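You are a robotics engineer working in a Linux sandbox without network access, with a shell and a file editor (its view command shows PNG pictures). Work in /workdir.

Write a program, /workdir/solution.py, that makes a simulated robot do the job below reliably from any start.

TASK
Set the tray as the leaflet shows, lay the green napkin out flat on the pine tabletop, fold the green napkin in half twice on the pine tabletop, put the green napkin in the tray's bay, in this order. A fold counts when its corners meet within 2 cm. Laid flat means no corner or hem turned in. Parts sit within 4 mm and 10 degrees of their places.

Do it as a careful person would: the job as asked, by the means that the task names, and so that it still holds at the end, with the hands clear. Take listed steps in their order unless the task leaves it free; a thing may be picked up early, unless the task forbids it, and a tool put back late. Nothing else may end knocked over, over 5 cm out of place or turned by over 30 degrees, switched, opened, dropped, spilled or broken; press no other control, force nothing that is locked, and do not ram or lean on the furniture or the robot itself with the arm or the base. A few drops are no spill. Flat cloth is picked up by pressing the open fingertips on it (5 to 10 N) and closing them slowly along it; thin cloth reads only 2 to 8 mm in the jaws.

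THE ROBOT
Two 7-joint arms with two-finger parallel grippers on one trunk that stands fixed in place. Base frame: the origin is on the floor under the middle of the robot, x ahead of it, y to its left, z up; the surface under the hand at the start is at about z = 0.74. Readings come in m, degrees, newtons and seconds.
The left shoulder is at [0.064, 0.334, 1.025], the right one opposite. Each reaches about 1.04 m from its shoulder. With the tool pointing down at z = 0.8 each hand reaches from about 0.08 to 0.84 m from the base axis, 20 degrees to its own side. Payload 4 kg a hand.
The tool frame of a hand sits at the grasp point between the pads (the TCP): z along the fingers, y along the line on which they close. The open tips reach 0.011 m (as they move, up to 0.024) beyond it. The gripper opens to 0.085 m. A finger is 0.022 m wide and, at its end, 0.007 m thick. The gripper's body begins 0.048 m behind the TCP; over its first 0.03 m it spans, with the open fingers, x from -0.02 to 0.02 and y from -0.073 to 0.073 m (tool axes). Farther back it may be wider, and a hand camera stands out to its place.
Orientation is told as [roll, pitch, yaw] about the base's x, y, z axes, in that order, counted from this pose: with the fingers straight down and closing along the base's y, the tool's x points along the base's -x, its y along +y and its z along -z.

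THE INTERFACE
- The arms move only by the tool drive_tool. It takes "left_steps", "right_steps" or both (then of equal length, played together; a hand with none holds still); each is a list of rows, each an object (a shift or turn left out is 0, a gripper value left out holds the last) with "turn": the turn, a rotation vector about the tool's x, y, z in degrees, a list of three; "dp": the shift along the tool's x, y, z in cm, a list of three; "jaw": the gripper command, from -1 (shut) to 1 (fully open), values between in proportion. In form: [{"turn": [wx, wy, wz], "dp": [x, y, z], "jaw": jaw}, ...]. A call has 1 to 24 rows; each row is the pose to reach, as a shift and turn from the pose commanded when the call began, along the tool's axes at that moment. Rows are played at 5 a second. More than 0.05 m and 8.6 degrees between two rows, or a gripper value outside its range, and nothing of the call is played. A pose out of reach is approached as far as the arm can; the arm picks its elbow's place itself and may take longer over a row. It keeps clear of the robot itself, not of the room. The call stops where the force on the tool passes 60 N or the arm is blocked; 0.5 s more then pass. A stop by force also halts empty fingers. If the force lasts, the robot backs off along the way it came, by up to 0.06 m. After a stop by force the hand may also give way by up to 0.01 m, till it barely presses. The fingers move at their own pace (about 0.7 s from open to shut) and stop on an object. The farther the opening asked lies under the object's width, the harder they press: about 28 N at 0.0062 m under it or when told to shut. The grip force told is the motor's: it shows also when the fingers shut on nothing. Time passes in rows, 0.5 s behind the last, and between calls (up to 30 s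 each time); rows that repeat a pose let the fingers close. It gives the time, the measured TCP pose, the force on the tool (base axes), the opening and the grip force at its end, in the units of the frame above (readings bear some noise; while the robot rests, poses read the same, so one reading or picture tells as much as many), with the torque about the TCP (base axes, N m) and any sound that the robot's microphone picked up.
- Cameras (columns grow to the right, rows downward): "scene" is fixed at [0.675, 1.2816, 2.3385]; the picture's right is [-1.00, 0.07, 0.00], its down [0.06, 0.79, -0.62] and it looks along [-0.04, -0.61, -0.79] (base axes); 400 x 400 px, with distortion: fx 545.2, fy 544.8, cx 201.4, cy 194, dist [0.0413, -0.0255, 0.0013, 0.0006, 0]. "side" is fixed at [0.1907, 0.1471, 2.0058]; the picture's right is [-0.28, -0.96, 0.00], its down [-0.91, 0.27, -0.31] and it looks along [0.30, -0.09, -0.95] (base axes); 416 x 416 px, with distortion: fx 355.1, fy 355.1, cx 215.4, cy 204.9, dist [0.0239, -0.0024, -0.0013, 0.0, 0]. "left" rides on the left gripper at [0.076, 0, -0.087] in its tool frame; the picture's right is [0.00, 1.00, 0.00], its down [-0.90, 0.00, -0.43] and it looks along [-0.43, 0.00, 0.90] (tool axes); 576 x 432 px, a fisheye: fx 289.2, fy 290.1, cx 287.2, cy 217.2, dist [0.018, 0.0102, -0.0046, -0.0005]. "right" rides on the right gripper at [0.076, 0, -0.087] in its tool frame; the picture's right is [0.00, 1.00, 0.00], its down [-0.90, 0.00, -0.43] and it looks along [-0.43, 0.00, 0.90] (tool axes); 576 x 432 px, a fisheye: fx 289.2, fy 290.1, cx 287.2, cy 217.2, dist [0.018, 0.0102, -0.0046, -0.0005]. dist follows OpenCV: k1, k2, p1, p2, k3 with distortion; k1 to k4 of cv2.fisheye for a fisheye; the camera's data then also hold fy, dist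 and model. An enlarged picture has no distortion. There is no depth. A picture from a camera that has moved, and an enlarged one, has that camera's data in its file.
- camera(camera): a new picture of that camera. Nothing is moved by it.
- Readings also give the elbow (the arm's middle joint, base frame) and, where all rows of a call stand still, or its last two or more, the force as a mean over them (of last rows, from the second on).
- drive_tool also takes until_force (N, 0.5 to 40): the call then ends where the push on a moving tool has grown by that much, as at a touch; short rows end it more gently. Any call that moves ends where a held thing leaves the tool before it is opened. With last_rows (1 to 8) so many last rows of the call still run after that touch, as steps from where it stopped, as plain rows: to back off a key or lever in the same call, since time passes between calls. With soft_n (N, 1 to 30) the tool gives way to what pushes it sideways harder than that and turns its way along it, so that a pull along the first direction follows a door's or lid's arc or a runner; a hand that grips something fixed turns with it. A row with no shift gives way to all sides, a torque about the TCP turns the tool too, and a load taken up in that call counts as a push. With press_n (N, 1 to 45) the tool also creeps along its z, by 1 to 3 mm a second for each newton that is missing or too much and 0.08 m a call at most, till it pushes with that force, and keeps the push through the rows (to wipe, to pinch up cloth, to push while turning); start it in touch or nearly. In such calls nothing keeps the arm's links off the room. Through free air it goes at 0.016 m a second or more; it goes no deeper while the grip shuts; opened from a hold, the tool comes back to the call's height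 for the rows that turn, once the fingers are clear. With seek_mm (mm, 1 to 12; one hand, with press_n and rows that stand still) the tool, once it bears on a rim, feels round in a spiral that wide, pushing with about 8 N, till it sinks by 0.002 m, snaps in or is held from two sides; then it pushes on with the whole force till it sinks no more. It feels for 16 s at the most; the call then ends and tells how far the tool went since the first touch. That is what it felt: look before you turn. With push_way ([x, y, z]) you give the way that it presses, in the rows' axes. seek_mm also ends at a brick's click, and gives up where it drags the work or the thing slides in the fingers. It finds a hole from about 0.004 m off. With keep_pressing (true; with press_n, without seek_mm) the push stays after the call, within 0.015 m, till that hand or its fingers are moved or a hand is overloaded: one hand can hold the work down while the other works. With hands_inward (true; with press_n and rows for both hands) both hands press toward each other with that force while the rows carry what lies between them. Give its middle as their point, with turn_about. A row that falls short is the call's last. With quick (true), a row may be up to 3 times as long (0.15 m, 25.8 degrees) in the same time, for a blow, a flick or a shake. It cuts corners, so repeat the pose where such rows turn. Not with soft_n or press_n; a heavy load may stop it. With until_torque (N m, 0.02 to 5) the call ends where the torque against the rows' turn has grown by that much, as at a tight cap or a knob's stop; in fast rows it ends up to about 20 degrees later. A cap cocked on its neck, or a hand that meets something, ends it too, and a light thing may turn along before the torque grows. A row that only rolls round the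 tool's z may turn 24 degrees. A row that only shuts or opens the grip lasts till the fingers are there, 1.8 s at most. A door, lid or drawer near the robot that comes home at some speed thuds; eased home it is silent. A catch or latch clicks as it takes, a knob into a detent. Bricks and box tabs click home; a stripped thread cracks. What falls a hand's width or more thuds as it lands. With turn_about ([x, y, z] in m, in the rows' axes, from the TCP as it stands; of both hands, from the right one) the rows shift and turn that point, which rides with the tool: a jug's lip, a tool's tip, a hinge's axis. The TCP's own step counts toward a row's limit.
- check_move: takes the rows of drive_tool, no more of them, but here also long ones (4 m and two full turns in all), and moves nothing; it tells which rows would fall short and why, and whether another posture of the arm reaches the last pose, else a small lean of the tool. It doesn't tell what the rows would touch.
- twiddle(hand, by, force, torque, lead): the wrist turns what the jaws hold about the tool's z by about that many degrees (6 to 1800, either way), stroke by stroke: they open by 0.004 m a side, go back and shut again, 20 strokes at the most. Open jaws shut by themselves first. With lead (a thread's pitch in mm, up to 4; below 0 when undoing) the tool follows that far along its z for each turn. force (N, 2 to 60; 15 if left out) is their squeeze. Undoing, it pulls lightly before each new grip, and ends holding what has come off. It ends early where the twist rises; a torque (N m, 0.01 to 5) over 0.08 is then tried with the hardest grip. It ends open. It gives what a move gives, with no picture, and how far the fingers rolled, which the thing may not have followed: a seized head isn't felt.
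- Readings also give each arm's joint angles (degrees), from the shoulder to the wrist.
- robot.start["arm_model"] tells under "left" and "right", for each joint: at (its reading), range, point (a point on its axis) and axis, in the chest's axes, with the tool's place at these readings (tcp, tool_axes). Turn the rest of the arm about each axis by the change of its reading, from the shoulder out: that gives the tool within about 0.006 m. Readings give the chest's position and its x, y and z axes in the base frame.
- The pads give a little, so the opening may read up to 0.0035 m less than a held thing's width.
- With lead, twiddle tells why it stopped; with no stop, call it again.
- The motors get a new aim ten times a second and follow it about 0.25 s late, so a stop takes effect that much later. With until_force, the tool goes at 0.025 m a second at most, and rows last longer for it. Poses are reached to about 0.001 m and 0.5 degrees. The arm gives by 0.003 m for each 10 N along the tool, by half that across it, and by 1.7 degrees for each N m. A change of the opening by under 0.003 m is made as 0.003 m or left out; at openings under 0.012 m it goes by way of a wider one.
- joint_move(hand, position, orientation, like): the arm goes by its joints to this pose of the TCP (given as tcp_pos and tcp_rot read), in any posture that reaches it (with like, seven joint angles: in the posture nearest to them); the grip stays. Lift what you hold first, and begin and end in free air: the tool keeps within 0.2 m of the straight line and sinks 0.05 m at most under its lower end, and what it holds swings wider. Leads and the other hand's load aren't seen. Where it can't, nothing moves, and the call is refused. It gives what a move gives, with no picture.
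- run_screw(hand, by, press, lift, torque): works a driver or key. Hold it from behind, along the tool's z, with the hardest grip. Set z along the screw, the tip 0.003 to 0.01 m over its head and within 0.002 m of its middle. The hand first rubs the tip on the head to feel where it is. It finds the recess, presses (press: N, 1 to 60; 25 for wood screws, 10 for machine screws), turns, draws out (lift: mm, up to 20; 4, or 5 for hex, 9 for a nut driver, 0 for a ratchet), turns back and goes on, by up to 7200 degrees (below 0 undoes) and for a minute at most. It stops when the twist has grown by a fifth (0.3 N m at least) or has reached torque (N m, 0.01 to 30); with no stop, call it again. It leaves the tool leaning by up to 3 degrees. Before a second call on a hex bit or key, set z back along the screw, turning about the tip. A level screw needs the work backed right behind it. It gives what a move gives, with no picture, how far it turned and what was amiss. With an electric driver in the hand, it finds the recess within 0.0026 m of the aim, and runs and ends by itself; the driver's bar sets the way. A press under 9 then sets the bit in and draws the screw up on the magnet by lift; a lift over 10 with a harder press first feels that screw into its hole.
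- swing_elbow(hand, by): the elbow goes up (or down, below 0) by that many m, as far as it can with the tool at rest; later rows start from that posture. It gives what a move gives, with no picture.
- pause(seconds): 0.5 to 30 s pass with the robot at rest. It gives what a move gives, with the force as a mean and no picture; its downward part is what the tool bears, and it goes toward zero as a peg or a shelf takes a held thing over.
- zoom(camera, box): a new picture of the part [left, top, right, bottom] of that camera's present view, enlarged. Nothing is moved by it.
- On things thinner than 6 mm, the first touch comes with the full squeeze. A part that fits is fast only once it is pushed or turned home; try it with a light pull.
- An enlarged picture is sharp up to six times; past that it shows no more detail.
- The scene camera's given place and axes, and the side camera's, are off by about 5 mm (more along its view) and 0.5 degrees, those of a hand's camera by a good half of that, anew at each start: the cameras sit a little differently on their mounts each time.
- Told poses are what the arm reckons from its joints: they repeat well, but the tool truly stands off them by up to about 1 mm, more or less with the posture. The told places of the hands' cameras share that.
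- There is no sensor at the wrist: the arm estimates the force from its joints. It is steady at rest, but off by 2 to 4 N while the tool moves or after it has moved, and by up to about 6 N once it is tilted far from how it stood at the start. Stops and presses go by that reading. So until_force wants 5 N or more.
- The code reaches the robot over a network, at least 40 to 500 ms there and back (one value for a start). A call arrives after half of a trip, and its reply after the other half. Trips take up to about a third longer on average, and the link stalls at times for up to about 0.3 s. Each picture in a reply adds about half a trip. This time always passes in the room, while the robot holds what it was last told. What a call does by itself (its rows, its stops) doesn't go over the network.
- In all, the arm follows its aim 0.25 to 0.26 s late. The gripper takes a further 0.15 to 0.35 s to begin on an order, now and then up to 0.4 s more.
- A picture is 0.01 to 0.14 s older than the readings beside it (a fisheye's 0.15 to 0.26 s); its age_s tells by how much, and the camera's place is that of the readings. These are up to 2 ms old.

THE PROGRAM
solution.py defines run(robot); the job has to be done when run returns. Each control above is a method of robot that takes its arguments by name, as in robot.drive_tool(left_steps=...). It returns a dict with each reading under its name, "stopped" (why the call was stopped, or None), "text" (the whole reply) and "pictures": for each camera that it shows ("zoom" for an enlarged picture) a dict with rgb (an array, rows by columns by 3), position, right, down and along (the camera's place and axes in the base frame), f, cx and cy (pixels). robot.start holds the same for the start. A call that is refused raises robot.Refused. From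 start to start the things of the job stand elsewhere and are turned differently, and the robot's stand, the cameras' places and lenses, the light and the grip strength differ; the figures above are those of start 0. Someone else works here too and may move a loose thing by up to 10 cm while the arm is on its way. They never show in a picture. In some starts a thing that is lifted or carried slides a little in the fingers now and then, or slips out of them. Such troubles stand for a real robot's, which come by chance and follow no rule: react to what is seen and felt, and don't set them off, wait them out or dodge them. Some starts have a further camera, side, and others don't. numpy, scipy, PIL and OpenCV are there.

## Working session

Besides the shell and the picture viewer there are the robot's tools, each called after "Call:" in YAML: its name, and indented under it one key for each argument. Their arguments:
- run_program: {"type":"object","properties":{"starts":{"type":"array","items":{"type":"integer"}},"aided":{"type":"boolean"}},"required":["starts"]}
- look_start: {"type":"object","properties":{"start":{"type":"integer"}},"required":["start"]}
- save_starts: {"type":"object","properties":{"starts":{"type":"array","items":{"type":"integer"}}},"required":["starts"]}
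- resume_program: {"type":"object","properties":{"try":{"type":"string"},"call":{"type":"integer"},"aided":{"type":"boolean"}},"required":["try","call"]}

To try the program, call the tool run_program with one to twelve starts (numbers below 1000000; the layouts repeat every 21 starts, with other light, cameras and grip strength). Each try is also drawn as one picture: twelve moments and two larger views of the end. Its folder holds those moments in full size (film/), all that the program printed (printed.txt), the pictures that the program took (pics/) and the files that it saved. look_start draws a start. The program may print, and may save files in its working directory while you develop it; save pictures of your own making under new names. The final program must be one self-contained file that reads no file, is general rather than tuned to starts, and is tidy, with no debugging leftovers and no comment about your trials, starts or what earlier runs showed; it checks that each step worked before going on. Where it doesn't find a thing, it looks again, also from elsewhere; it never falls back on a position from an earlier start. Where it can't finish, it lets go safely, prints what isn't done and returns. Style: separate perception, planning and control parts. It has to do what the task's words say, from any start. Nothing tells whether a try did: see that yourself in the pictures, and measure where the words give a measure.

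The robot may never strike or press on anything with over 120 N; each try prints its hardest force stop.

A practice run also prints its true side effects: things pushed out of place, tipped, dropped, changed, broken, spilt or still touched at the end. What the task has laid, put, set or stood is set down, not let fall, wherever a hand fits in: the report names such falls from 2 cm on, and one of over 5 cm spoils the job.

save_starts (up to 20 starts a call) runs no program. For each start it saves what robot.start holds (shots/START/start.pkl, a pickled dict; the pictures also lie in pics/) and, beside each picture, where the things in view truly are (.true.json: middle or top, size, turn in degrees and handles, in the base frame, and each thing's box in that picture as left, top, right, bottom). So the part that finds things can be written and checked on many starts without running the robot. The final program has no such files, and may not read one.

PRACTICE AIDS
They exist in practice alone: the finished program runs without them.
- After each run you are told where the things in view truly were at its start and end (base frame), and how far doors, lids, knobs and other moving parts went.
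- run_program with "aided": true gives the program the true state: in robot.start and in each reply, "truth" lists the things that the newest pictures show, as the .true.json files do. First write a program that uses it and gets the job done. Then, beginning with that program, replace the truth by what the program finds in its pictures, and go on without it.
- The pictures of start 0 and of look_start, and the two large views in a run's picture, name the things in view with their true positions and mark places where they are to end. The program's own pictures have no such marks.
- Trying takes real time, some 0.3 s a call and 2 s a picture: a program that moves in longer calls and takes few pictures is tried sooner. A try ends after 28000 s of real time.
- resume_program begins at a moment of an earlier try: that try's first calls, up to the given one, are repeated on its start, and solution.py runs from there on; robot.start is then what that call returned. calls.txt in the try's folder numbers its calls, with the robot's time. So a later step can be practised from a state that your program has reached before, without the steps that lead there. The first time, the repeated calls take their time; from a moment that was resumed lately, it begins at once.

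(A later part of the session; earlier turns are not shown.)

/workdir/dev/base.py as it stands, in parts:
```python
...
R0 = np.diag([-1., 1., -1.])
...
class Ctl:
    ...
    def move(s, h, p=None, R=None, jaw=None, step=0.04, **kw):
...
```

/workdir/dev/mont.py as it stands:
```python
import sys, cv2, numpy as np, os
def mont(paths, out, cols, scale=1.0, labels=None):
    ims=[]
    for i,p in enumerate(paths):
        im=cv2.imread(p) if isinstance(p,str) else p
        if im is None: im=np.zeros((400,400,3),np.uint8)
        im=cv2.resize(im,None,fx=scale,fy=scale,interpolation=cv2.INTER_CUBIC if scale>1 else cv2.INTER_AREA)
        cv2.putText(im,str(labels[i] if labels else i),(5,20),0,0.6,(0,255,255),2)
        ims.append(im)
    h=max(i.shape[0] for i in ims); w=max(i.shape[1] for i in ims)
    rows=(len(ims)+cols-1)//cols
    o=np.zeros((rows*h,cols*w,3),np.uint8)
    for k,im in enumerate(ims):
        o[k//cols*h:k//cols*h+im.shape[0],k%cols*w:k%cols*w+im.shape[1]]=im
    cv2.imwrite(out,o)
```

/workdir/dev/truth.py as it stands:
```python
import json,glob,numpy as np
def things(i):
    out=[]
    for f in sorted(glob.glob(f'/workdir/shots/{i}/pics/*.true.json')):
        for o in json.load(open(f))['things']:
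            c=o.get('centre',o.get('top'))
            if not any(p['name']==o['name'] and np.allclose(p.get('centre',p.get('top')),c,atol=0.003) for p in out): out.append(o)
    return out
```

Call:
run_program:
  starts: [0,1,2,3,4,5,6,7,29,1051,77777,500012]
  aided: true

```text
start 0: the program ran to its end; ended at 7 s after 5 calls; force stops 0; side effects: none; picture: runs/004_start0/film.png
truly, at the start (base frame, m): copper cup middle [0.554, -0.364, 0.76], turned -65.0 degrees; copper cup middle [0.787, -0.336, 0.76], turned 67.0 degrees; salt shaker middle [0.378, -0.364, 0.769], turned -26.0 degrees; pepper shaker middle [0.375, -0.511, 0.769], turned -60.0 degrees; mini white pumpkin middle [0.466, -0.447, 0.76], turned -93.0 degrees; mini orange pumpkin middle [0.438, -0.367, 0.761], turned -81.0 degrees; thanks card middle [0.695, -0.387, 0.776], turned -85.0 degrees; votive candle middle [0.484, -0.529, 0.774], turned 29.0 degrees; votive candle middle [0.536, -0.444, 0.774], turned 42.0 degrees; green napkin middle [0.523, 0.172, 0.74], its own corners [[0.335, 0.347, 0.741], [0.351, -0.006, 0.741], [0.702, 0.003, 0.741], [0.686, 0.356, 0.741]], 100% lying open; pine tabletop top [0.64, 0.0, 0.74], turned -90.0 degrees; tray's bay top [0.484, -0.17, 0.748], turned -90.0 degrees; card block middle [0.695, -0.387, 0.748], turned -85.0 degrees; guest tray middle [0.545, -0.17, 0.753], turned -90.0 degrees
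truly, at the end (base frame, m): copper cup middle [0.554, -0.364, 0.76], turned -65.0 degrees; copper cup middle [0.787, -0.336, 0.76], turned 67.0 degrees; salt shaker middle [0.378, -0.364, 0.769], turned -26.0 degrees; pepper shaker middle [0.375, -0.511, 0.769], turned -60.0 degrees; mini white pumpkin middle [0.466, -0.447, 0.76], turned -93.0 degrees; mini orange pumpkin middle [0.438, -0.367, 0.761], turned -81.0 degrees; thanks card middle [0.695, -0.387, 0.776], turned -85.0 degrees; votive candle middle [0.484, -0.529, 0.774], turned 29.0 degrees; votive candle middle [0.536, -0.444, 0.774], turned 42.0 degrees; green napkin middle [0.523, 0.172, 0.74], its own corners [[0.335, 0.347, 0.741], [0.351, -0.006, 0.741], [0.702, 0.003, 0.741], [0.686, 0.356, 0.741]], 100% lying open; pine tabletop top [0.64, 0.0, 0.74], turned -90.0 degrees; tray's bay top [0.484, -0.17, 0.748], turned -90.0 degrees; tray leaflet middle [0.849, -0.05, 0.873], turned -90.0 degrees; guest tray middle [0.545, -0.17, 0.753], turned -90.0 degrees
['copper cup', 'salt shaker', 'pepper shaker', 'mini white pumpkin', 'mini orange pumpkin', 'thanks card', 'votive candle', 'green napkin', 'pine tabletop', "tray's bay", 'card block', 'guest tray']
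[0.6455, -0.0492, 1.1403] [0.1, -35.0, 0.0]
[{'name': 'tray leaflet', 'centre': [0.849, -0.05, 0.873], 'size': [0.42, 0.193, 0.265], 'yaw': -90.0, 'tilt': 0, 'foot_top_z': [0.74, 1.005]}]

start 1: the program ran to its end; ended at 7 s after 5 calls; force stops 0; side effects: none; picture: runs/004_start1/film.png
truly, at the start (base frame, m): copper cup middle [0.538, -0.326, 0.76], turned -163.0 degrees; copper cup middle [0.67, -0.309, 0.76], turned -92.0 degrees; salt shaker middle [0.78, -0.417, 0.769], turned 62.0 degrees; pepper shaker middle [0.64, -0.226, 0.769], turned -43.0 degrees; mini white pumpkin middle [0.563, -0.245, 0.76], turned 74.0 degrees; mini orange pumpkin middle [0.453, -0.255, 0.761], turned -104.0 degrees; thanks card middle [0.784, -0.289, 0.776], turned -87.0 degrees; votive candle middle [0.454, -0.333, 0.774], turned 83.0 degrees; votive candle middle [0.469, -0.428, 0.774], turned 79.0 degrees; green napkin middle [0.61, 0.215, 0.741], its own corners [[0.467, 0.428, 0.741], [0.403, 0.08, 0.741], [0.747, 0.048, 0.781], [0.81, 0.354, 0.744]], 100% lying open; pine tabletop top [0.69, 0.1, 0.74], turned -90.0 degrees; tray's bay top [0.534, -0.07, 0.748], turned -90.0 degrees; guest tray middle [0.595, -0.07, 0.753], turned -90.0 degrees; card block middle [0.784, -0.289, 0.748], turned -87.0 degrees; tray leaflet middle [0.895, 0.105, 0.873], turned -90.0 degrees
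truly, at the end (base frame, m): copper cup middle [0.538, -0.326, 0.76], turned -163.0 degrees; copper cup middle [0.67, -0.309, 0.76], turned -92.0 degrees; salt shaker middle [0.78, -0.417, 0.769], turned 62.0 degrees; pepper shaker middle [0.64, -0.226, 0.769], turned -43.0 degrees; mini white pumpkin middle [0.563, -0.245, 0.76], turned 74.0 degrees; mini orange pumpkin middle [0.453, -0.255, 0.761], turned -104.0 degrees; thanks card middle [0.784, -0.289, 0.776], turned -87.0 degrees; votive candle middle [0.454, -0.333, 0.774], turned 83.0 degrees; votive candle middle [0.469, -0.428, 0.774], turned 79.0 degrees; green napkin middle [0.61, 0.215, 0.741], its own corners [[0.467, 0.428, 0.741], [0.403, 0.08, 0.741], [0.747, 0.048, 0.781], [0.81, 0.354, 0.744]], 100% lying open; pine tabletop top [0.69, 0.1, 0.74], turned -90.0 degrees; tray's bay top [0.534, -0.07, 0.748], turned -90.0 degrees; tray leaflet middle [0.895, 0.105, 0.873], turned -90.0 degrees; guest tray middle [0.595, -0.07, 0.753], turned -90.0 degrees
['copper cup', 'salt shaker', 'pepper shaker', 'mini white pumpkin', 'mini orange pumpkin', 'thanks card', 'votive candle', 'green napkin', 'pine tabletop', "tray's bay", 'guest tray', 'card block', 'tray leaflet']
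[0.6955, 0.0505, 1.1394] [-0.3, -34.9, -0.1]
[{'name': 'tray leaflet', 'centre': [0.895, 0.105, 0.873], 'size': [0.42, 0.193, 0.265], 'yaw': -90.0, 'tilt': 0, 'foot_top_z': [0.74, 1.005]}]

start 2: the program ran to its end; ended at 7 s after 5 calls; force stops 0; side effects: none; picture: runs/004_start2/film.png
truly, at the start (base frame, m): copper cup middle [0.647, -0.184, 0.76], turned 45.0 degrees; copper cup middle [0.679, -0.368, 0.76], turned 62.0 degrees; salt shaker middle [0.57, -0.277, 0.769], turned -19.0 degrees; pepper shaker middle [0.683, -0.275, 0.769], turned 87.0 degrees; mini white pumpkin middle [0.494, -0.308, 0.76], turned -145.0 degrees; mini orange pumpkin middle [0.513, -0.183, 0.761], turned -105.0 degrees; thanks card middle [0.868, -0.248, 0.776], turned -101.0 degrees; votive candle middle [0.728, -0.221, 0.774], turned -90.0 degrees; votive candle middle [0.491, -0.39, 0.774], turned -114.0 degrees; green napkin middle [0.645, 0.318, 0.74], its own corners [[0.477, 0.512, 0.741], [0.455, 0.16, 0.741], [0.805, 0.132, 0.741], [0.827, 0.484, 0.741]], 100% lying open; pine tabletop top [0.74, 0.15, 0.74], turned -90.0 degrees; tray's bay top [0.584, -0.02, 0.748], turned -90.0 degrees; guest tray middle [0.645, -0.02, 0.753], turned -90.0 degrees
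truly, at the end (base frame, m): copper cup middle [0.647, -0.184, 0.76], turned 45.0 degrees; copper cup middle [0.679, -0.368, 0.76], turned 62.0 degrees; salt shaker middle [0.57, -0.277, 0.769], turned -19.0 degrees; pepper shaker middle [0.683, -0.275, 0.769], turned 87.0 degrees; mini white pumpkin middle [0.494, -0.308, 0.76], turned -145.0 degrees; mini orange pumpkin middle [0.513, -0.183, 0.761], turned -105.0 degrees; thanks card middle [0.868, -0.248, 0.776], turned -101.0 degrees; votive candle middle [0.728, -0.221, 0.774], turned -90.0 degrees; votive candle middle [0.491, -0.39, 0.774], turned -114.0 degrees; green napkin middle [0.645, 0.318, 0.74], its own corners [[0.477, 0.512, 0.741], [0.455, 0.16, 0.741], [0.805, 0.132, 0.741], [0.827, 0.484, 0.741]], 100% lying open; pine tabletop top [0.74, 0.15, 0.74], turned -90.0 degrees; tray's bay top [0.584, -0.02, 0.748], turned -90.0 degrees; tray leaflet middle [0.949, 0.1, 0.873], turned -90.0 degrees; guest tray middle [0.645, -0.02, 0.753], turned -90.0 degrees
['copper cup', 'salt shaker', 'pepper shaker', 'mini white pumpkin', 'mini orange pumpkin', 'thanks card', 'votive candle', 'green napkin', 'pine tabletop', "tray's bay", 'guest tray']
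[0.7211, 0.0693, 1.1293] [0.3, -32.1, -0.3]
[{'name': 'tray leaflet', 'centre': [0.949, 0.1, 0.873], 'size': [0.42, 0.193, 0.265], 'yaw': -90.0, 'tilt': 0, 'foot_top_z': [0.74, 1.005]}]

start 3: the program ran to its end; ended at 6 s after 5 calls; force stops 0; side effects: none; picture: runs/004_start3/film.png
truly, at the start (base frame, m): copper cup middle [0.64, -0.374, 0.76], turned 73.0 degrees; copper cup middle [0.725, -0.388, 0.76], turned -166.0 degrees; salt shaker middle [0.552, -0.313, 0.769], turned 109.0 degrees; pepper shaker middle [0.511, -0.373, 0.769], turned -161.0 degrees; mini white pumpkin middle [0.642, -0.237, 0.76], turned 88.0 degrees; mini orange pumpkin middle [0.547, -0.222, 0.761], turned -93.0 degrees; thanks card middle [0.737, -0.262, 0.776], turned -110.0 degrees; votive candle middle [0.476, -0.278, 0.774], turned -119.0 degrees; votive candle middle [0.967, -0.247, 0.774], turned -9.0 degrees; green napkin middle [0.589, 0.268, 0.74], its own corners [[0.392, 0.416, 0.713], [0.443, 0.069, 0.741], [0.789, 0.125, 0.741], [0.726, 0.473, 0.741]], 100% lying open; pine tabletop top [0.74, 0.1, 0.74], turned -90.0 degrees; tray's bay top [0.584, -0.07, 0.748], turned -90.0 degrees; card block middle [0.737, -0.262, 0.748], turned -110.0 degrees; guest tray middle [0.645, -0.07, 0.753], turned -90.0 degrees
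truly, at the end (base frame, m): copper cup middle [0.64, -0.374, 0.76], turned 73.0 degrees; copper cup middle [0.725, -0.388, 0.76], turned -166.0 degrees; salt shaker middle [0.552, -0.313, 0.769], turned 109.0 degrees; pepper shaker middle [0.511, -0.373, 0.769], turned -161.0 degrees; mini white pumpkin middle [0.642, -0.237, 0.76], turned 88.0 degrees; mini orange pumpkin middle [0.547, -0.222, 0.761], turned -93.0 degrees; thanks card middle [0.737, -0.262, 0.776], turned -110.0 degrees; votive candle middle [0.476, -0.278, 0.774], turned -119.0 degrees; votive candle middle [0.967, -0.247, 0.774], turned -9.0 degrees; green napkin middle [0.589, 0.268, 0.74], its own corners [[0.392, 0.416, 0.713], [0.443, 0.069, 0.741], [0.789, 0.125, 0.741], [0.726, 0.473, 0.741]], 100% lying open; pine tabletop top [0.74, 0.1, 0.74], turned -90.0 degrees; tray's bay top [0.584, -0.07, 0.748], turned -90.0 degrees; tray leaflet middle [0.943, 0.053, 0.873], turned -89.0 degrees; guest tray middle [0.645, -0.07, 0.753], turned -90.0 degrees
['copper cup', 'salt shaker', 'pepper shaker', 'mini white pumpkin', 'mini orange pumpkin', 'thanks card', 'votive candle', 'green napkin', 'pine tabletop', "tray's bay", 'card block', 'guest tray']
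[0.7449, 0.0496, 1.1405] [0.2, -35.1, 0.1]
[{'name': 'tray leaflet', 'centre': [0.943, 0.053, 0.873], 'size': [0.42, 0.193, 0.265], 'yaw': -89.0, 'tilt': 0, 'foot_top_z': [0.74, 1.005]}]

start 4: the program ran to its end; ended at 10 s after 5 calls; force stops 0; side effects: none; picture: runs/004_start4/film.png
truly, at the start (base frame, m): copper cup middle [0.613, -0.3, 0.76], turned -59.0 degrees; copper cup middle [0.857, -0.319, 0.76], turned -33.0 degrees; salt shaker middle [0.445, -0.464, 0.769], turned 171.0 degrees; pepper shaker middle [0.366, -0.33, 0.769], turned 50.0 degrees; mini white pumpkin middle [0.547, -0.475, 0.76], turned -44.0 degrees; mini orange pumpkin middle [0.486, -0.309, 0.761], turned -113.0 degrees; thanks card middle [0.756, -0.335, 0.776], turned -69.0 degrees; votive candle middle [0.707, -0.449, 0.774], turned -124.0 degrees; votive candle middle [0.622, -0.435, 0.774], turned -93.0 degrees; green napkin middle [0.51, 0.253, 0.74], its own corners [[0.333, 0.439, 0.741], [0.328, 0.085, 0.741], [0.678, 0.074, 0.741], [0.684, 0.426, 0.741]], 100% lying open; pine tabletop top [0.64, 0.05, 0.74], turned -90.0 degrees; tray's bay top [0.484, -0.12, 0.748], turned -90.0 degrees; guest tray middle [0.545, -0.12, 0.753], turned -90.0 degrees; tray leaflet middle [0.841, 0.002, 0.873], turned -91.0 degrees; card block middle [0.756, -0.335, 0.748], turned -69.0 degrees
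truly, at the end (base frame, m): copper cup middle [0.613, -0.3, 0.76], turned -59.0 degrees; copper cup middle [0.857, -0.319, 0.76], turned -33.0 degrees; salt shaker middle [0.445, -0.464, 0.769], turned 171.0 degrees; pepper shaker middle [0.366, -0.33, 0.769], turned 50.0 degrees; mini white pumpkin middle [0.547, -0.475, 0.76], turned -44.0 degrees; mini orange pumpkin middle [0.486, -0.309, 0.761], turned -113.0 degrees; thanks card middle [0.756, -0.335, 0.776], turned -69.0 degrees; votive candle middle [0.707, -0.449, 0.774], turned -124.0 degrees; votive candle middle [0.622, -0.435, 0.774], turned -93.0 degrees; green napkin middle [0.51, 0.253, 0.74], its own corners [[0.333, 0.439, 0.741], [0.328, 0.085, 0.741], [0.678, 0.074, 0.741], [0.684, 0.426, 0.741]], 100% lying open; pine tabletop top [0.64, 0.05, 0.74], turned -90.0 degrees; tray's bay top [0.484, -0.12, 0.748], turned -90.0 degrees; tray leaflet middle [0.841, 0.002, 0.873], turned -91.0 degrees; guest tray middle [0.545, -0.12, 0.753], turned -90.0 degrees
['copper cup', 'salt shaker', 'pepper shaker', 'mini white pumpkin', 'mini orange pumpkin', 'thanks card', 'votive candle', 'green napkin', 'pine tabletop', "tray's bay", 'guest tray', 'tray leaflet', 'card block']
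[0.644, 0.0011, 1.138] [-0.6, -35.3, 1.1]
[{'name': 'tray leaflet', 'centre': [0.841, 0.002, 0.873], 'size': [0.42, 0.193, 0.265], 'yaw': -91.0, 'tilt': 0, 'foot_top_z': [0.74, 1.005]}]

start 5: the program ran to its end; ended at 6 s after 5 calls; force stops 0; side effects: none; picture: runs/004_start5/film.png
truly, at the start (base frame, m): copper cup middle [0.712, -0.355, 0.76], turned -81.0 degrees; copper cup middle [0.793, -0.422, 0.76], turned 95.0 degrees; salt shaker middle [0.677, -0.426, 0.769], turned -126.0 degrees; pepper shaker middle [0.543, -0.457, 0.769], turned -40.0 degrees; mini white pumpkin middle [0.515, -0.229, 0.76], turned 24.0 degrees; mini orange pumpkin middle [0.641, -0.226, 0.761], turned -86.0 degrees; thanks card middle [0.873, -0.305, 0.776], turned -56.0 degrees; votive candle middle [0.582, -0.39, 0.774], turned -141.0 degrees; votive candle middle [0.726, -0.225, 0.774], turned -30.0 degrees; green napkin middle [0.58, 0.285, 0.739], its own corners [[0.398, 0.392, 0.675], [0.472, 0.062, 0.741], [0.802, 0.182, 0.741], [0.676, 0.512, 0.741]], 100% lying open; pine tabletop top [0.74, 0.1, 0.74], turned -90.0 degrees; tray's bay top [0.584, -0.07, 0.748], turned -90.0 degrees; guest tray middle [0.645, -0.07, 0.753], turned -90.0 degrees
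truly, at the end (base frame, m): copper cup middle [0.712, -0.355, 0.76], turned -81.0 degrees; copper cup middle [0.793, -0.422, 0.76], turned 95.0 degrees; salt shaker middle [0.677, -0.426, 0.769], turned -126.0 degrees; pepper shaker middle [0.543, -0.457, 0.769], turned -40.0 degrees; mini white pumpkin middle [0.515, -0.229, 0.76], turned 24.0 degrees; mini orange pumpkin middle [0.641, -0.226, 0.761], turned -86.0 degrees; thanks card middle [0.873, -0.305, 0.776], turned -56.0 degrees; votive candle middle [0.582, -0.39, 0.774], turned -141.0 degrees; votive candle middle [0.726, -0.225, 0.774], turned -30.0 degrees; green napkin middle [0.58, 0.285, 0.739], its own corners [[0.398, 0.392, 0.675], [0.472, 0.062, 0.741], [0.802, 0.182, 0.741], [0.676, 0.512, 0.741]], 100% lying open; pine tabletop top [0.74, 0.1, 0.74], turned -90.0 degrees; tray's bay top [0.584, -0.07, 0.748], turned -90.0 degrees; tray leaflet middle [0.949, 0.05, 0.873], turned -90.0 degrees; guest tray middle [0.645, -0.07, 0.753], turned -90.0 degrees
['copper cup', 'salt shaker', 'pepper shaker', 'mini white pumpkin', 'mini orange pumpkin', 'thanks card', 'votive candle', 'green napkin', 'pine tabletop', "tray's bay", 'guest tray']
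[0.7446, 0.0504, 1.1399] [0.3, -34.8, -0.3]
[{'name': 'tray leaflet', 'centre': [0.949, 0.05, 0.873], 'size': [0.42, 0.193, 0.265], 'yaw': -90.0, 'tilt': 0, 'foot_top_z': [0.74, 1.005]}]

start 6: the program ran to its end; ended at 7 s after 5 calls; force stops 0; side effects: none; picture: runs/004_start6/film.png
truly, at the start (base frame, m): copper cup middle [0.66, -0.411, 0.76], turned -131.0 degrees; copper cup middle [0.553, -0.497, 0.76], turned 47.0 degrees; salt shaker middle [0.793, -0.544, 0.769], turned 108.0 degrees; pepper shaker middle [0.464, -0.417, 0.769], turned -148.0 degrees; mini white pumpkin middle [0.59, -0.368, 0.76], turned -173.0 degrees; mini orange pumpkin middle [0.424, -0.343, 0.761], turned -82.0 degrees; thanks card middle [0.772, -0.424, 0.776], turned -93.0 degrees; votive candle middle [0.665, -0.321, 0.774], turned 179.0 degrees; votive candle middle [0.652, -0.487, 0.774], turned 19.0 degrees; green napkin middle [0.556, 0.203, 0.74], its own corners [[0.462, 0.442, 0.741], [0.347, 0.117, 0.703], [0.645, -0.026, 0.741], [0.782, 0.299, 0.741]], 100% lying open; pine tabletop top [0.69, 0.0, 0.74], turned -90.0 degrees; tray's bay top [0.534, -0.17, 0.748], turned -90.0 degrees; guest tray middle [0.595, -0.17, 0.753], turned -90.0 degrees; card block middle [0.772, -0.424, 0.748], turned -93.0 degrees
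truly, at the end (base frame, m): copper cup middle [0.66, -0.411, 0.76], turned -131.0 degrees; copper cup middle [0.553, -0.497, 0.76], turned 47.0 degrees; salt shaker middle [0.793, -0.544, 0.769], turned 108.0 degrees; pepper shaker middle [0.464, -0.417, 0.769], turned -148.0 degrees; mini white pumpkin middle [0.59, -0.368, 0.76], turned -173.0 degrees; mini orange pumpkin middle [0.424, -0.343, 0.761], turned -82.0 degrees; thanks card middle [0.772, -0.424, 0.776], turned -93.0 degrees; votive candle middle [0.665, -0.321, 0.774], turned 179.0 degrees; votive candle middle [0.652, -0.487, 0.774], turned 19.0 degrees; green napkin middle [0.556, 0.203, 0.74], its own corners [[0.462, 0.442, 0.741], [0.347, 0.117, 0.703], [0.645, -0.026, 0.741], [0.782, 0.299, 0.741]], 100% lying open; pine tabletop top [0.69, 0.0, 0.74], turned -90.0 degrees; tray's bay top [0.534, -0.17, 0.748], turned -90.0 degrees; tray leaflet middle [0.899, -0.05, 0.873], turned -90.0 degrees; guest tray middle [0.595, -0.17, 0.753], turned -90.0 degrees
['copper cup', 'salt shaker', 'pepper shaker', 'mini white pumpkin', 'mini orange pumpkin', 'thanks card', 'votive candle', 'green napkin', 'pine tabletop', "tray's bay", 'guest tray', 'card block']
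[0.6953, -0.0498, 1.1396] [-0.2, -35.0, -0.1]
[{'name': 'tray leaflet', 'centre': [0.899, -0.05, 0.873], 'size': [0.42, 0.193, 0.265], 'yaw': -90.0, 'tilt': 0, 'foot_top_z': [0.74, 1.005]}]

start 7: the program ran to its end; ended at 8 s after 5 calls; force stops 0; side effects: none; picture: runs/004_start7/film.png
truly, at the start (base frame, m): copper cup middle [0.383, -0.336, 0.76], turned -115.0 degrees; copper cup middle [0.587, -0.254, 0.76], turned 168.0 degrees; salt shaker middle [0.515, -0.292, 0.769], turned 90.0 degrees; pepper shaker middle [0.453, -0.352, 0.769], turned -86.0 degrees; mini white pumpkin middle [0.367, -0.241, 0.76], turned 33.0 degrees; mini orange pumpkin middle [0.459, -0.267, 0.761], turned -92.0 degrees; thanks card middle [0.703, -0.28, 0.776], turned -91.0 degrees; votive candle middle [0.804, -0.21, 0.774], turned 124.0 degrees; votive candle middle [0.613, -0.352, 0.774], turned 24.0 degrees; green napkin middle [0.524, 0.246, 0.74], its own corners [[0.307, 0.384, 0.741], [0.387, 0.04, 0.748], [0.73, 0.112, 0.741], [0.651, 0.456, 0.741]], 100% lying open; pine tabletop top [0.64, 0.1, 0.74], turned -90.0 degrees; tray's bay top [0.484, -0.07, 0.748], turned -90.0 degrees; guest tray middle [0.545, -0.07, 0.753], turned -90.0 degrees
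truly, at the end (base frame, m): copper cup middle [0.383, -0.336, 0.76], turned -115.0 degrees; copper cup middle [0.587, -0.254, 0.76], turned 168.0 degrees; salt shaker middle [0.515, -0.292, 0.769], turned 90.0 degrees; pepper shaker middle [0.453, -0.352, 0.769], turned -86.0 degrees; mini white pumpkin middle [0.367, -0.241, 0.76], turned 33.0 degrees; mini orange pumpkin middle [0.459, -0.267, 0.761], turned -92.0 degrees; thanks card middle [0.703, -0.28, 0.776], turned -91.0 degrees; votive candle middle [0.804, -0.21, 0.774], turned 124.0 degrees; votive candle middle [0.613, -0.352, 0.774], turned 24.0 degrees; green napkin middle [0.524, 0.246, 0.74], its own corners [[0.307, 0.384, 0.741], [0.387, 0.04, 0.748], [0.73, 0.112, 0.741], [0.651, 0.456, 0.741]], 100% lying open; pine tabletop top [0.64, 0.1, 0.74], turned -90.0 degrees; tray's bay top [0.484, -0.07, 0.748], turned -90.0 degrees; tray leaflet middle [0.849, 0.05, 0.873], turned -90.0 degrees; guest tray middle [0.545, -0.07, 0.753], turned -90.0 degrees
['copper cup', 'salt shaker', 'pepper shaker', 'mini white pumpkin', 'mini orange pumpkin', 'thanks card', 'votive candle', 'green napkin', 'pine tabletop', "tray's bay", 'guest tray']
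[0.6453, 0.049, 1.1403] [0.2, -35.1, 0.2]
[{'name': 'tray leaflet', 'centre': [0.849, 0.05, 0.873], 'size': [0.42, 0.193, 0.265], 'yaw': -90.0, 'tilt': 0, 'foot_top_z': [0.74, 1.005]}]

start 29: the program ran to its end; ended at 8 s after 5 calls; force stops 0; side effects: none; picture: runs/004_start29/film.png
truly, at the start (base frame, m): copper cup middle [0.455, -0.464, 0.76], turned 3.0 degrees; copper cup middle [0.443, -0.585, 0.76], turned 118.0 degrees; salt shaker middle [0.392, -0.513, 0.769], turned -170.0 degrees; pepper shaker middle [0.395, -0.379, 0.769], turned 76.0 degrees; mini white pumpkin middle [0.674, -0.585, 0.76], turned -112.0 degrees; mini orange pumpkin middle [0.477, -0.396, 0.761], turned -92.0 degrees; thanks card middle [0.758, -0.47, 0.776], turned -112.0 degrees; votive candle middle [0.84, -0.533, 0.774], turned 131.0 degrees; votive candle middle [0.58, -0.418, 0.774], turned -136.0 degrees; green napkin middle [0.551, 0.112, 0.74], its own corners [[0.465, 0.354, 0.741], [0.347, 0.034, 0.695], [0.631, -0.105, 0.763], [0.778, 0.198, 0.741]], 100% lying open; pine tabletop top [0.69, -0.05, 0.74], turned -90.0 degrees; tray's bay top [0.534, -0.22, 0.748], turned -90.0 degrees; card block middle [0.758, -0.47, 0.748], turned -112.0 degrees; guest tray middle [0.595, -0.22, 0.753], turned -90.0 degrees
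truly, at the end (base frame, m): copper cup middle [0.455, -0.464, 0.76], turned 3.0 degrees; copper cup middle [0.443, -0.585, 0.76], turned 118.0 degrees; salt shaker middle [0.392, -0.513, 0.769], turned -170.0 degrees; pepper shaker middle [0.395, -0.379, 0.769], turned 76.0 degrees; mini white pumpkin middle [0.674, -0.585, 0.76], turned -112.0 degrees; mini orange pumpkin middle [0.477, -0.396, 0.761], turned -92.0 degrees; thanks card middle [0.758, -0.47, 0.776], turned -112.0 degrees; votive candle middle [0.84, -0.533, 0.774], turned 131.0 degrees; votive candle middle [0.58, -0.418, 0.774], turned -136.0 degrees; green napkin middle [0.551, 0.112, 0.74], its own corners [[0.465, 0.354, 0.741], [0.347, 0.034, 0.695], [0.631, -0.105, 0.763], [0.778, 0.198, 0.741]], 100% lying open; pine tabletop top [0.69, -0.05, 0.74], turned -90.0 degrees; tray's bay top [0.534, -0.22, 0.748], turned -90.0 degrees; tray leaflet middle [0.893, -0.151, 0.873], turned -90.0 degrees; guest tray middle [0.595, -0.22, 0.753], turned -90.0 degrees
['copper cup', 'salt shaker', 'pepper shaker', 'mini white pumpkin', 'mini orange pumpkin', 'thanks card', 'votive candle', 'green napkin', 'pine tabletop', "tray's bay", 'card block', 'guest tray']
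[0.695, -0.1013, 1.1396] [-0.3, -35.0, 0.3]
[{'name': 'tray leaflet', 'centre': [0.893, -0.151, 0.873], 'size': [0.42, 0.193, 0.265], 'yaw': -90.0, 'tilt': 0, 'foot_top_z': [0.74, 1.005]}]

start 1051: the program ran to its end; ended at 6 s after 5 calls; force stops 0; side effects: none; picture: runs/004_start1051/film.png
truly, at the start (base frame, m): copper cup middle [0.538, -0.326, 0.76], turned -163.0 degrees; copper cup middle [0.67, -0.309, 0.76], turned -92.0 degrees; salt shaker middle [0.78, -0.417, 0.769], turned 62.0 degrees; pepper shaker middle [0.64, -0.226, 0.769], turned -43.0 degrees; mini white pumpkin middle [0.563, -0.245, 0.76], turned 74.0 degrees; mini orange pumpkin middle [0.453, -0.255, 0.761], turned -104.0 degrees; thanks card middle [0.784, -0.289, 0.776], turned -87.0 degrees; votive candle middle [0.454, -0.333, 0.774], turned 83.0 degrees; votive candle middle [0.469, -0.428, 0.774], turned 79.0 degrees; green napkin middle [0.61, 0.215, 0.741], its own corners [[0.467, 0.428, 0.741], [0.403, 0.08, 0.741], [0.747, 0.048, 0.781], [0.81, 0.354, 0.744]], 100% lying open; pine tabletop top [0.69, 0.1, 0.74], turned -90.0 degrees; tray's bay top [0.534, -0.07, 0.748], turned -90.0 degrees; guest tray middle [0.595, -0.07, 0.753], turned -90.0 degrees; tray leaflet middle [0.895, 0.105, 0.873], turned -90.0 degrees
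truly, at the end (base frame, m): copper cup middle [0.538, -0.326, 0.76], turned -163.0 degrees; copper cup middle [0.67, -0.309, 0.76], turned -92.0 degrees; salt shaker middle [0.78, -0.417, 0.769], turned 62.0 degrees; pepper shaker middle [0.64, -0.226, 0.769], turned -43.0 degrees; mini white pumpkin middle [0.563, -0.245, 0.76], turned 74.0 degrees; mini orange pumpkin middle [0.453, -0.255, 0.761], turned -104.0 degrees; thanks card middle [0.784, -0.289, 0.776], turned -87.0 degrees; votive candle middle [0.454, -0.333, 0.774], turned 83.0 degrees; votive candle middle [0.469, -0.428, 0.774], turned 79.0 degrees; green napkin middle [0.61, 0.215, 0.741], its own corners [[0.467, 0.428, 0.741], [0.403, 0.08, 0.741], [0.747, 0.048, 0.781], [0.81, 0.354, 0.744]], 100% lying open; pine tabletop top [0.69, 0.1, 0.74], turned -90.0 degrees; tray's bay top [0.534, -0.07, 0.748], turned -90.0 degrees; tray leaflet middle [0.895, 0.105, 0.873], turned -90.0 degrees; guest tray middle [0.595, -0.07, 0.753], turned -90.0 degrees
['copper cup', 'salt shaker', 'pepper shaker', 'mini white pumpkin', 'mini orange pumpkin', 'thanks card', 'votive candle', 'green napkin', 'pine tabletop', "tray's bay", 'guest tray', 'tray leaflet']
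[0.6943, 0.0506, 1.1405] [-0.1, -35.0, -0.1]
[{'name': 'tray leaflet', 'centre': [0.895, 0.105, 0.873], 'size': [0.42, 0.193, 0.265], 'yaw': -90.0, 'tilt': 0, 'foot_top_z': [0.74, 1.005]}]

start 77777: the program ran to its end; ended at 8 s after 5 calls; force stops 0; side effects: none; picture: runs/004_start77777/film.png
truly, at the start (base frame, m): copper cup middle [0.823, -0.339, 0.76], turned 17.0 degrees; copper cup middle [0.668, -0.323, 0.76], turned -154.0 degrees; salt shaker middle [0.458, -0.374, 0.769], turned 165.0 degrees; pepper shaker middle [0.538, -0.406, 0.769], turned 18.0 degrees; mini white pumpkin middle [0.583, -0.314, 0.76], turned -145.0 degrees; mini orange pumpkin middle [0.517, -0.301, 0.761], turned -81.0 degrees; thanks card middle [0.749, -0.302, 0.776], turned -96.0 degrees; votive candle middle [0.462, -0.507, 0.774], turned 23.0 degrees; votive candle middle [0.672, -0.415, 0.774], turned 179.0 degrees; green napkin middle [0.616, 0.219, 0.74], its own corners [[0.488, 0.442, 0.741], [0.399, 0.1, 0.741], [0.737, 0.006, 0.741], [0.826, 0.347, 0.741]], 100% lying open; pine tabletop top [0.69, 0.05, 0.74], turned -90.0 degrees; tray's bay top [0.534, -0.12, 0.748], turned -90.0 degrees; guest tray middle [0.595, -0.12, 0.753], turned -90.0 degrees; card block middle [0.749, -0.302, 0.748], turned -96.0 degrees
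truly, at the end (base frame, m): copper cup middle [0.823, -0.339, 0.76], turned 17.0 degrees; copper cup middle [0.668, -0.323, 0.76], turned -154.0 degrees; salt shaker middle [0.458, -0.374, 0.769], turned 165.0 degrees; pepper shaker middle [0.538, -0.406, 0.769], turned 18.0 degrees; mini white pumpkin middle [0.583, -0.314, 0.76], turned -145.0 degrees; mini orange pumpkin middle [0.517, -0.301, 0.761], turned -81.0 degrees; thanks card middle [0.749, -0.302, 0.776], turned -96.0 degrees; votive candle middle [0.462, -0.507, 0.774], turned 23.0 degrees; votive candle middle [0.672, -0.415, 0.774], turned 179.0 degrees; green napkin middle [0.616, 0.219, 0.74], its own corners [[0.488, 0.442, 0.741], [0.399, 0.1, 0.741], [0.737, 0.006, 0.741], [0.826, 0.347, 0.741]], 100% lying open; pine tabletop top [0.69, 0.05, 0.74], turned -90.0 degrees; tray's bay top [0.534, -0.12, 0.748], turned -90.0 degrees; tray leaflet middle [0.893, -0.025, 0.873], turned -91.0 degrees; guest tray middle [0.595, -0.12, 0.753], turned -90.0 degrees
['copper cup', 'salt shaker', 'pepper shaker', 'mini white pumpkin', 'mini orange pumpkin', 'thanks card', 'votive candle', 'green napkin', 'pine tabletop', "tray's bay", 'guest tray', 'card block']
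[0.6947, 0.0003, 1.1395] [-0.3, -34.8, 0.4]
[{'name': 'tray leaflet', 'centre': [0.893, -0.025, 0.873], 'size': [0.42, 0.193, 0.265], 'yaw': -91.0, 'tilt': 0, 'foot_top_z': [0.74, 1.005]}]

start 500012: the program ran to its end; ended at 7 s after 5 calls; force stops 0; side effects: none; picture: runs/004_start500012/film.png
truly, at the start (base frame, m): copper cup middle [0.647, -0.184, 0.76], turned 45.0 degrees; copper cup middle [0.679, -0.368, 0.76], turned 62.0 degrees; salt shaker middle [0.57, -0.277, 0.769], turned -19.0 degrees; pepper shaker middle [0.683, -0.275, 0.769], turned 87.0 degrees; mini white pumpkin middle [0.494, -0.308, 0.76], turned -145.0 degrees; mini orange pumpkin middle [0.513, -0.183, 0.761], turned -105.0 degrees; thanks card middle [0.868, -0.248, 0.776], turned -101.0 degrees; votive candle middle [0.728, -0.221, 0.774], turned -90.0 degrees; votive candle middle [0.491, -0.39, 0.774], turned -114.0 degrees; green napkin middle [0.645, 0.318, 0.74], its own corners [[0.477, 0.512, 0.741], [0.455, 0.16, 0.741], [0.805, 0.132, 0.741], [0.827, 0.484, 0.741]], 100% lying open; pine tabletop top [0.74, 0.15, 0.74], turned -90.0 degrees; tray's bay top [0.584, -0.02, 0.748], turned -90.0 degrees; guest tray middle [0.645, -0.02, 0.753], turned -90.0 degrees
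truly, at the end (base frame, m): copper cup middle [0.647, -0.184, 0.76], turned 45.0 degrees; copper cup middle [0.679, -0.368, 0.76], turned 62.0 degrees; salt shaker middle [0.57, -0.277, 0.769], turned -19.0 degrees; pepper shaker middle [0.683, -0.275, 0.769], turned 87.0 degrees; mini white pumpkin middle [0.494, -0.308, 0.76], turned -145.0 degrees; mini orange pumpkin middle [0.513, -0.183, 0.761], turned -105.0 degrees; thanks card middle [0.868, -0.248, 0.776], turned -101.0 degrees; votive candle middle [0.728, -0.221, 0.774], turned -90.0 degrees; votive candle middle [0.491, -0.39, 0.774], turned -114.0 degrees; green napkin middle [0.645, 0.318, 0.74], its own corners [[0.477, 0.512, 0.741], [0.455, 0.16, 0.741], [0.805, 0.132, 0.741], [0.827, 0.484, 0.741]], 100% lying open; pine tabletop top [0.74, 0.15, 0.74], turned -90.0 degrees; tray's bay top [0.584, -0.02, 0.748], turned -90.0 degrees; tray leaflet middle [0.949, 0.1, 0.873], turned -90.0 degrees; guest tray middle [0.645, -0.02, 0.753], turned -90.0 degrees
['copper cup', 'salt shaker', 'pepper shaker', 'mini white pumpkin', 'mini orange pumpkin', 'thanks card', 'votive candle', 'green napkin', 'pine tabletop', "tray's bay", 'guest tray']
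[0.7212, 0.0703, 1.1278] [0.1, -32.1, -0.1]
[{'name': 'tray leaflet', 'centre': [0.949, 0.1, 0.873], 'size': [0.42, 0.193, 0.265], 'yaw': -90.0, 'tilt': 0, 'foot_top_z': [0.74, 1.005]}]
```

```bash
cd /workdir; ls runs/004_start0/pics; python3 -c "
import cv2,glob
import sys; sys.path.insert(0,'dev')
from mont import mont
ds=sorted(glob.glob('runs/004_*'))
ims=[cv2.imread(sorted(glob.glob(d+'/pics/*zoom.png'))[0])[::-1,::-1][150:480,60:520].copy() for d in ds]
mont(ims,'dev/a.png',4,labels=[d[14:] for d in ds])
"
```

```text
000_left.json
000_left.png
000_right.json
000_right.png
000_scene.json
000_scene.png
000_side.json
000_side.png
004_right.json
004_right.png
005_zoom.json
005_zoom.png
006_zoom.json
006_zoom.png
```

View /workdir/dev/a.png

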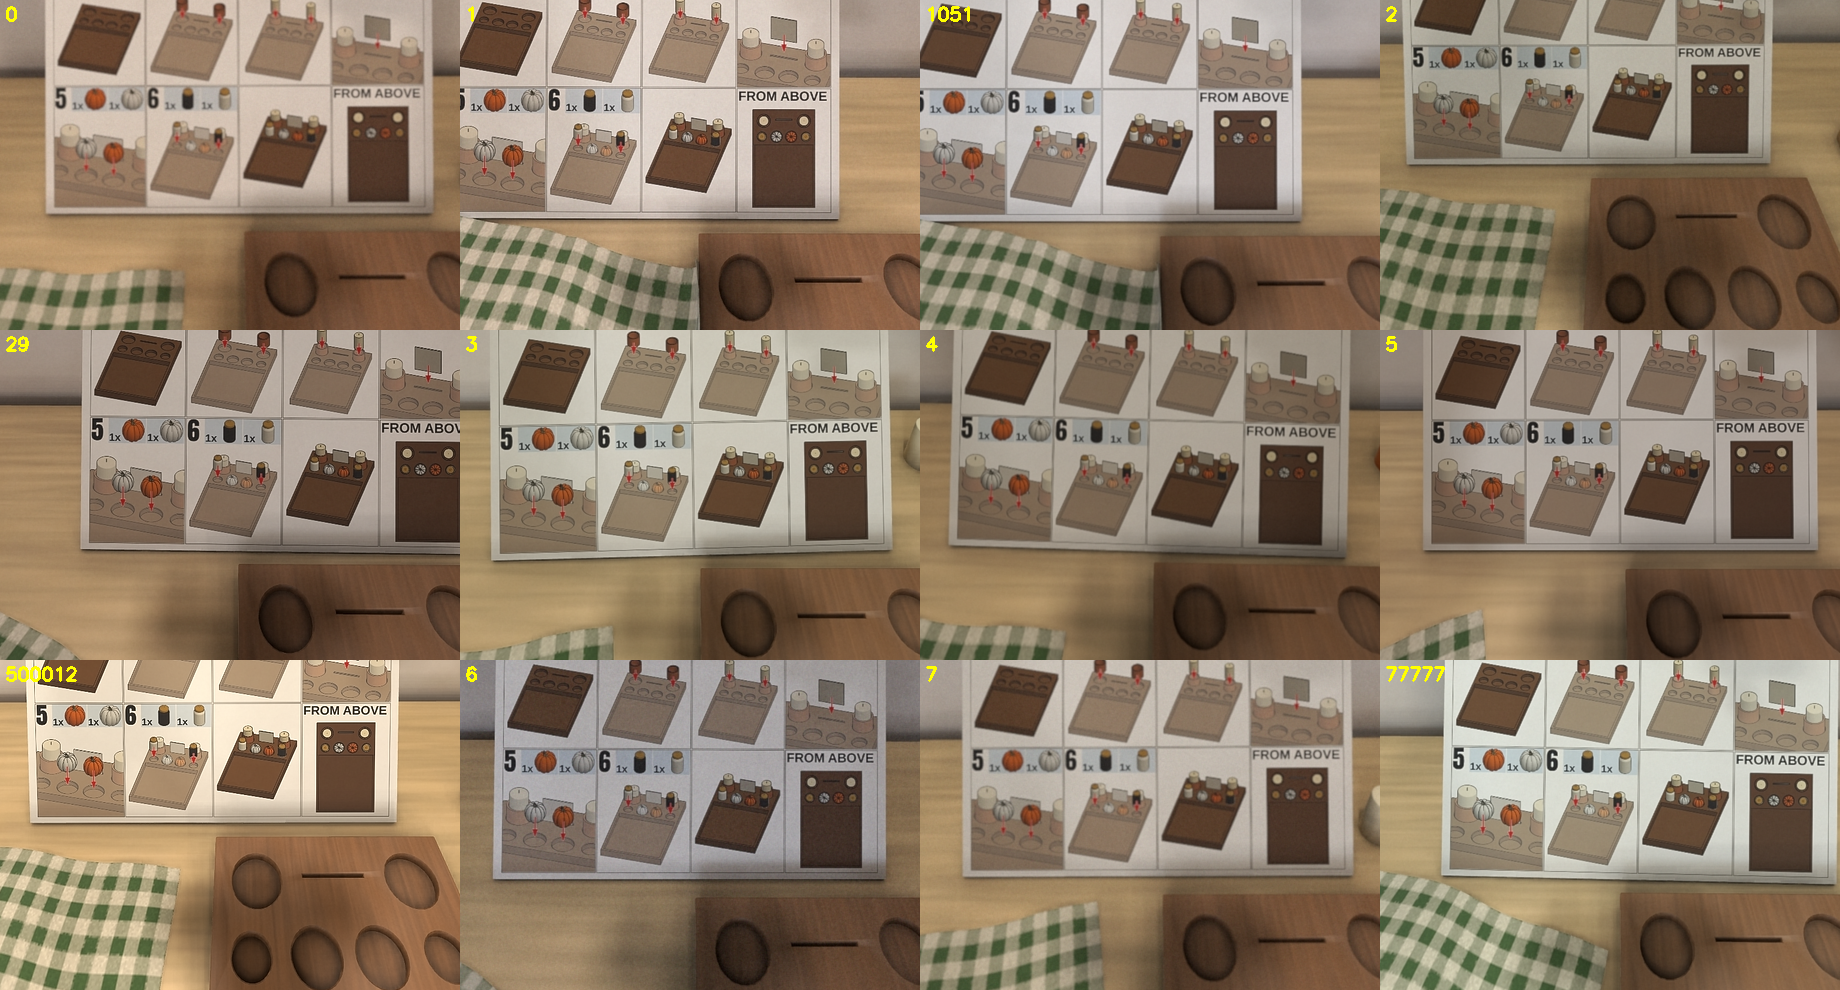

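```bash
cd /workdir
python3 - <<'E'
import sys; sys.path.insert(0,'dev')
from truth import *
print([[o['yaw'] for o in things(i) if 'orange' in o['name']] for i in range(21)])
print([[o['yaw'] for o in things(i) if 'white' in o['name']] for i in range(21)])
print([[o['yaw'] for o in things(i) if 'thanks' in o['name']] for i in range(21)])
E
cat >> dev/base.py <<'E'
def ori(yaw, tilt=0.0):
    """yaw 180 = camera on far side; tilt>0 swings the fingers toward the camera's side"""
    return Rot.from_euler('z', yaw, degrees=True).as_matrix() @ R0 @ Rot.from_euler('y', tilt, degrees=True).as_matrix()
CAM = np.array([0.076, 0, -0.087])
def campose(c, h, pos, R, **k): return c.move(h, np.array(pos) - R @ CAM, R, **k)
def zoom_at(robot, cam, half, u=287.2, v=217.2):
    return robot.zoom(camera=cam, box=[u-half, v-half, u+half, v+half])
E
cat dev/base.py > solution.py; cat >> solution.py <<'E'
def run(robot):
    c = Ctl(robot)
    T = {o['name']: o for o in robot.start['truth']}
    t = np.array(T['guest tray']['centre'])
    r = c.move('left', [0.40, 0.40, 1.10])
    c.move('right', [0.5,-0.3,1.05], ori(90))
    r = c.move('right', [0.5,-0.3,1.05], ori(180)); print(r['text'])
    D = ori(180, 25.5)
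    def look(p, half, v=190):
        r = campose(c, 'right', p, D); print(r['right_tcp_pos'], r['right_tcp_rot'], r['right_joint angles'], r['stopped'])
        r = zoom_at(robot, 'right', half, v=v); return r
    look([t[0]+0.09, t[1], 1.05], 120); robot.camera(camera='right')
    look([t[0]-0.06, t[1], 1.1], 150)
    for n in ('mini orange pumpkin', 'mini white pumpkin', 'salt shaker'):
        p = T[n]['centre']; look([p[0], p[1], 0.98], 50, 217)
    look([0.554, -0.364, 0.98], 50, 217); look([0.536, -0.444, 0.98], 50, 217); look([0.695, -0.387, 0.99], 70, 217)
    c.move('right', [0.5,-0.3,1.05], ori(90)); c.move('right', [0.5,-0.3,1.05], ori(0))
    r = campose(c, 'right', [0.62, -0.17, 0.95], ori(0, -35)); print(r['text'])
    r = robot.camera(camera='right')
    pic = r['pictures']['right']
    def px(P):
        d = np.array(P) - pic['position']; x, y, z = d @ pic['right'], d @ pic['down'], d @ pic['along']
        th = np.arctan2(np.hypot(x, y), z); s = pic['f']*th/np.hypot(x, y); return pic['cx']+s*x, pic['cy']+s*y
    u, v = px([0.78, -0.2, 0.815]); zoom_at(robot, 'right', 48, u, v)
    u, v = px([0.78, -0.1, 0.815]); zoom_at(robot, 'right', 48, u, v)
    r = campose(c, 'right', [0.62, 0.08, 0.95], ori(0, -35)); pic = robot.camera(camera='right')['pictures']['right']
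    u, v = px([0.78, 0.1, 0.815]); zoom_at(robot, 'right', 58, u, v)
E
```

```text
[[-81.0], [-104.0], [-105.0], [-93.0], [-113.0], [-86.0], [-82.0], [-92.0], [-92.0], [-85.0], [-82.0], [-93.0], [-106.0], [-83.0], [-81.0], [-95.0], [-112.0], [-74.0], [-82.0], [-79.0], [-120.0]]
[[-93.0], [74.0], [-145.0], [88.0], [-44.0], [24.0], [-173.0], [33.0], [-112.0], [77.0], [-26.0], [46.0], [98.0], [72.0], [-145.0], [-144.0], [-25.0], [150.0], [115.0], [-69.0], [47.0]]
[[-85.0], [-87.0], [-101.0], [-110.0], [-69.0], [-56.0], [-93.0], [-91.0], [-112.0], [-116.0], [-82.0], [-127.0], [-91.0], [-126.0], [-96.0], [-109.0], [-90.0], [-114.0], [-88.0], [-51.0], [-96.0]]
```

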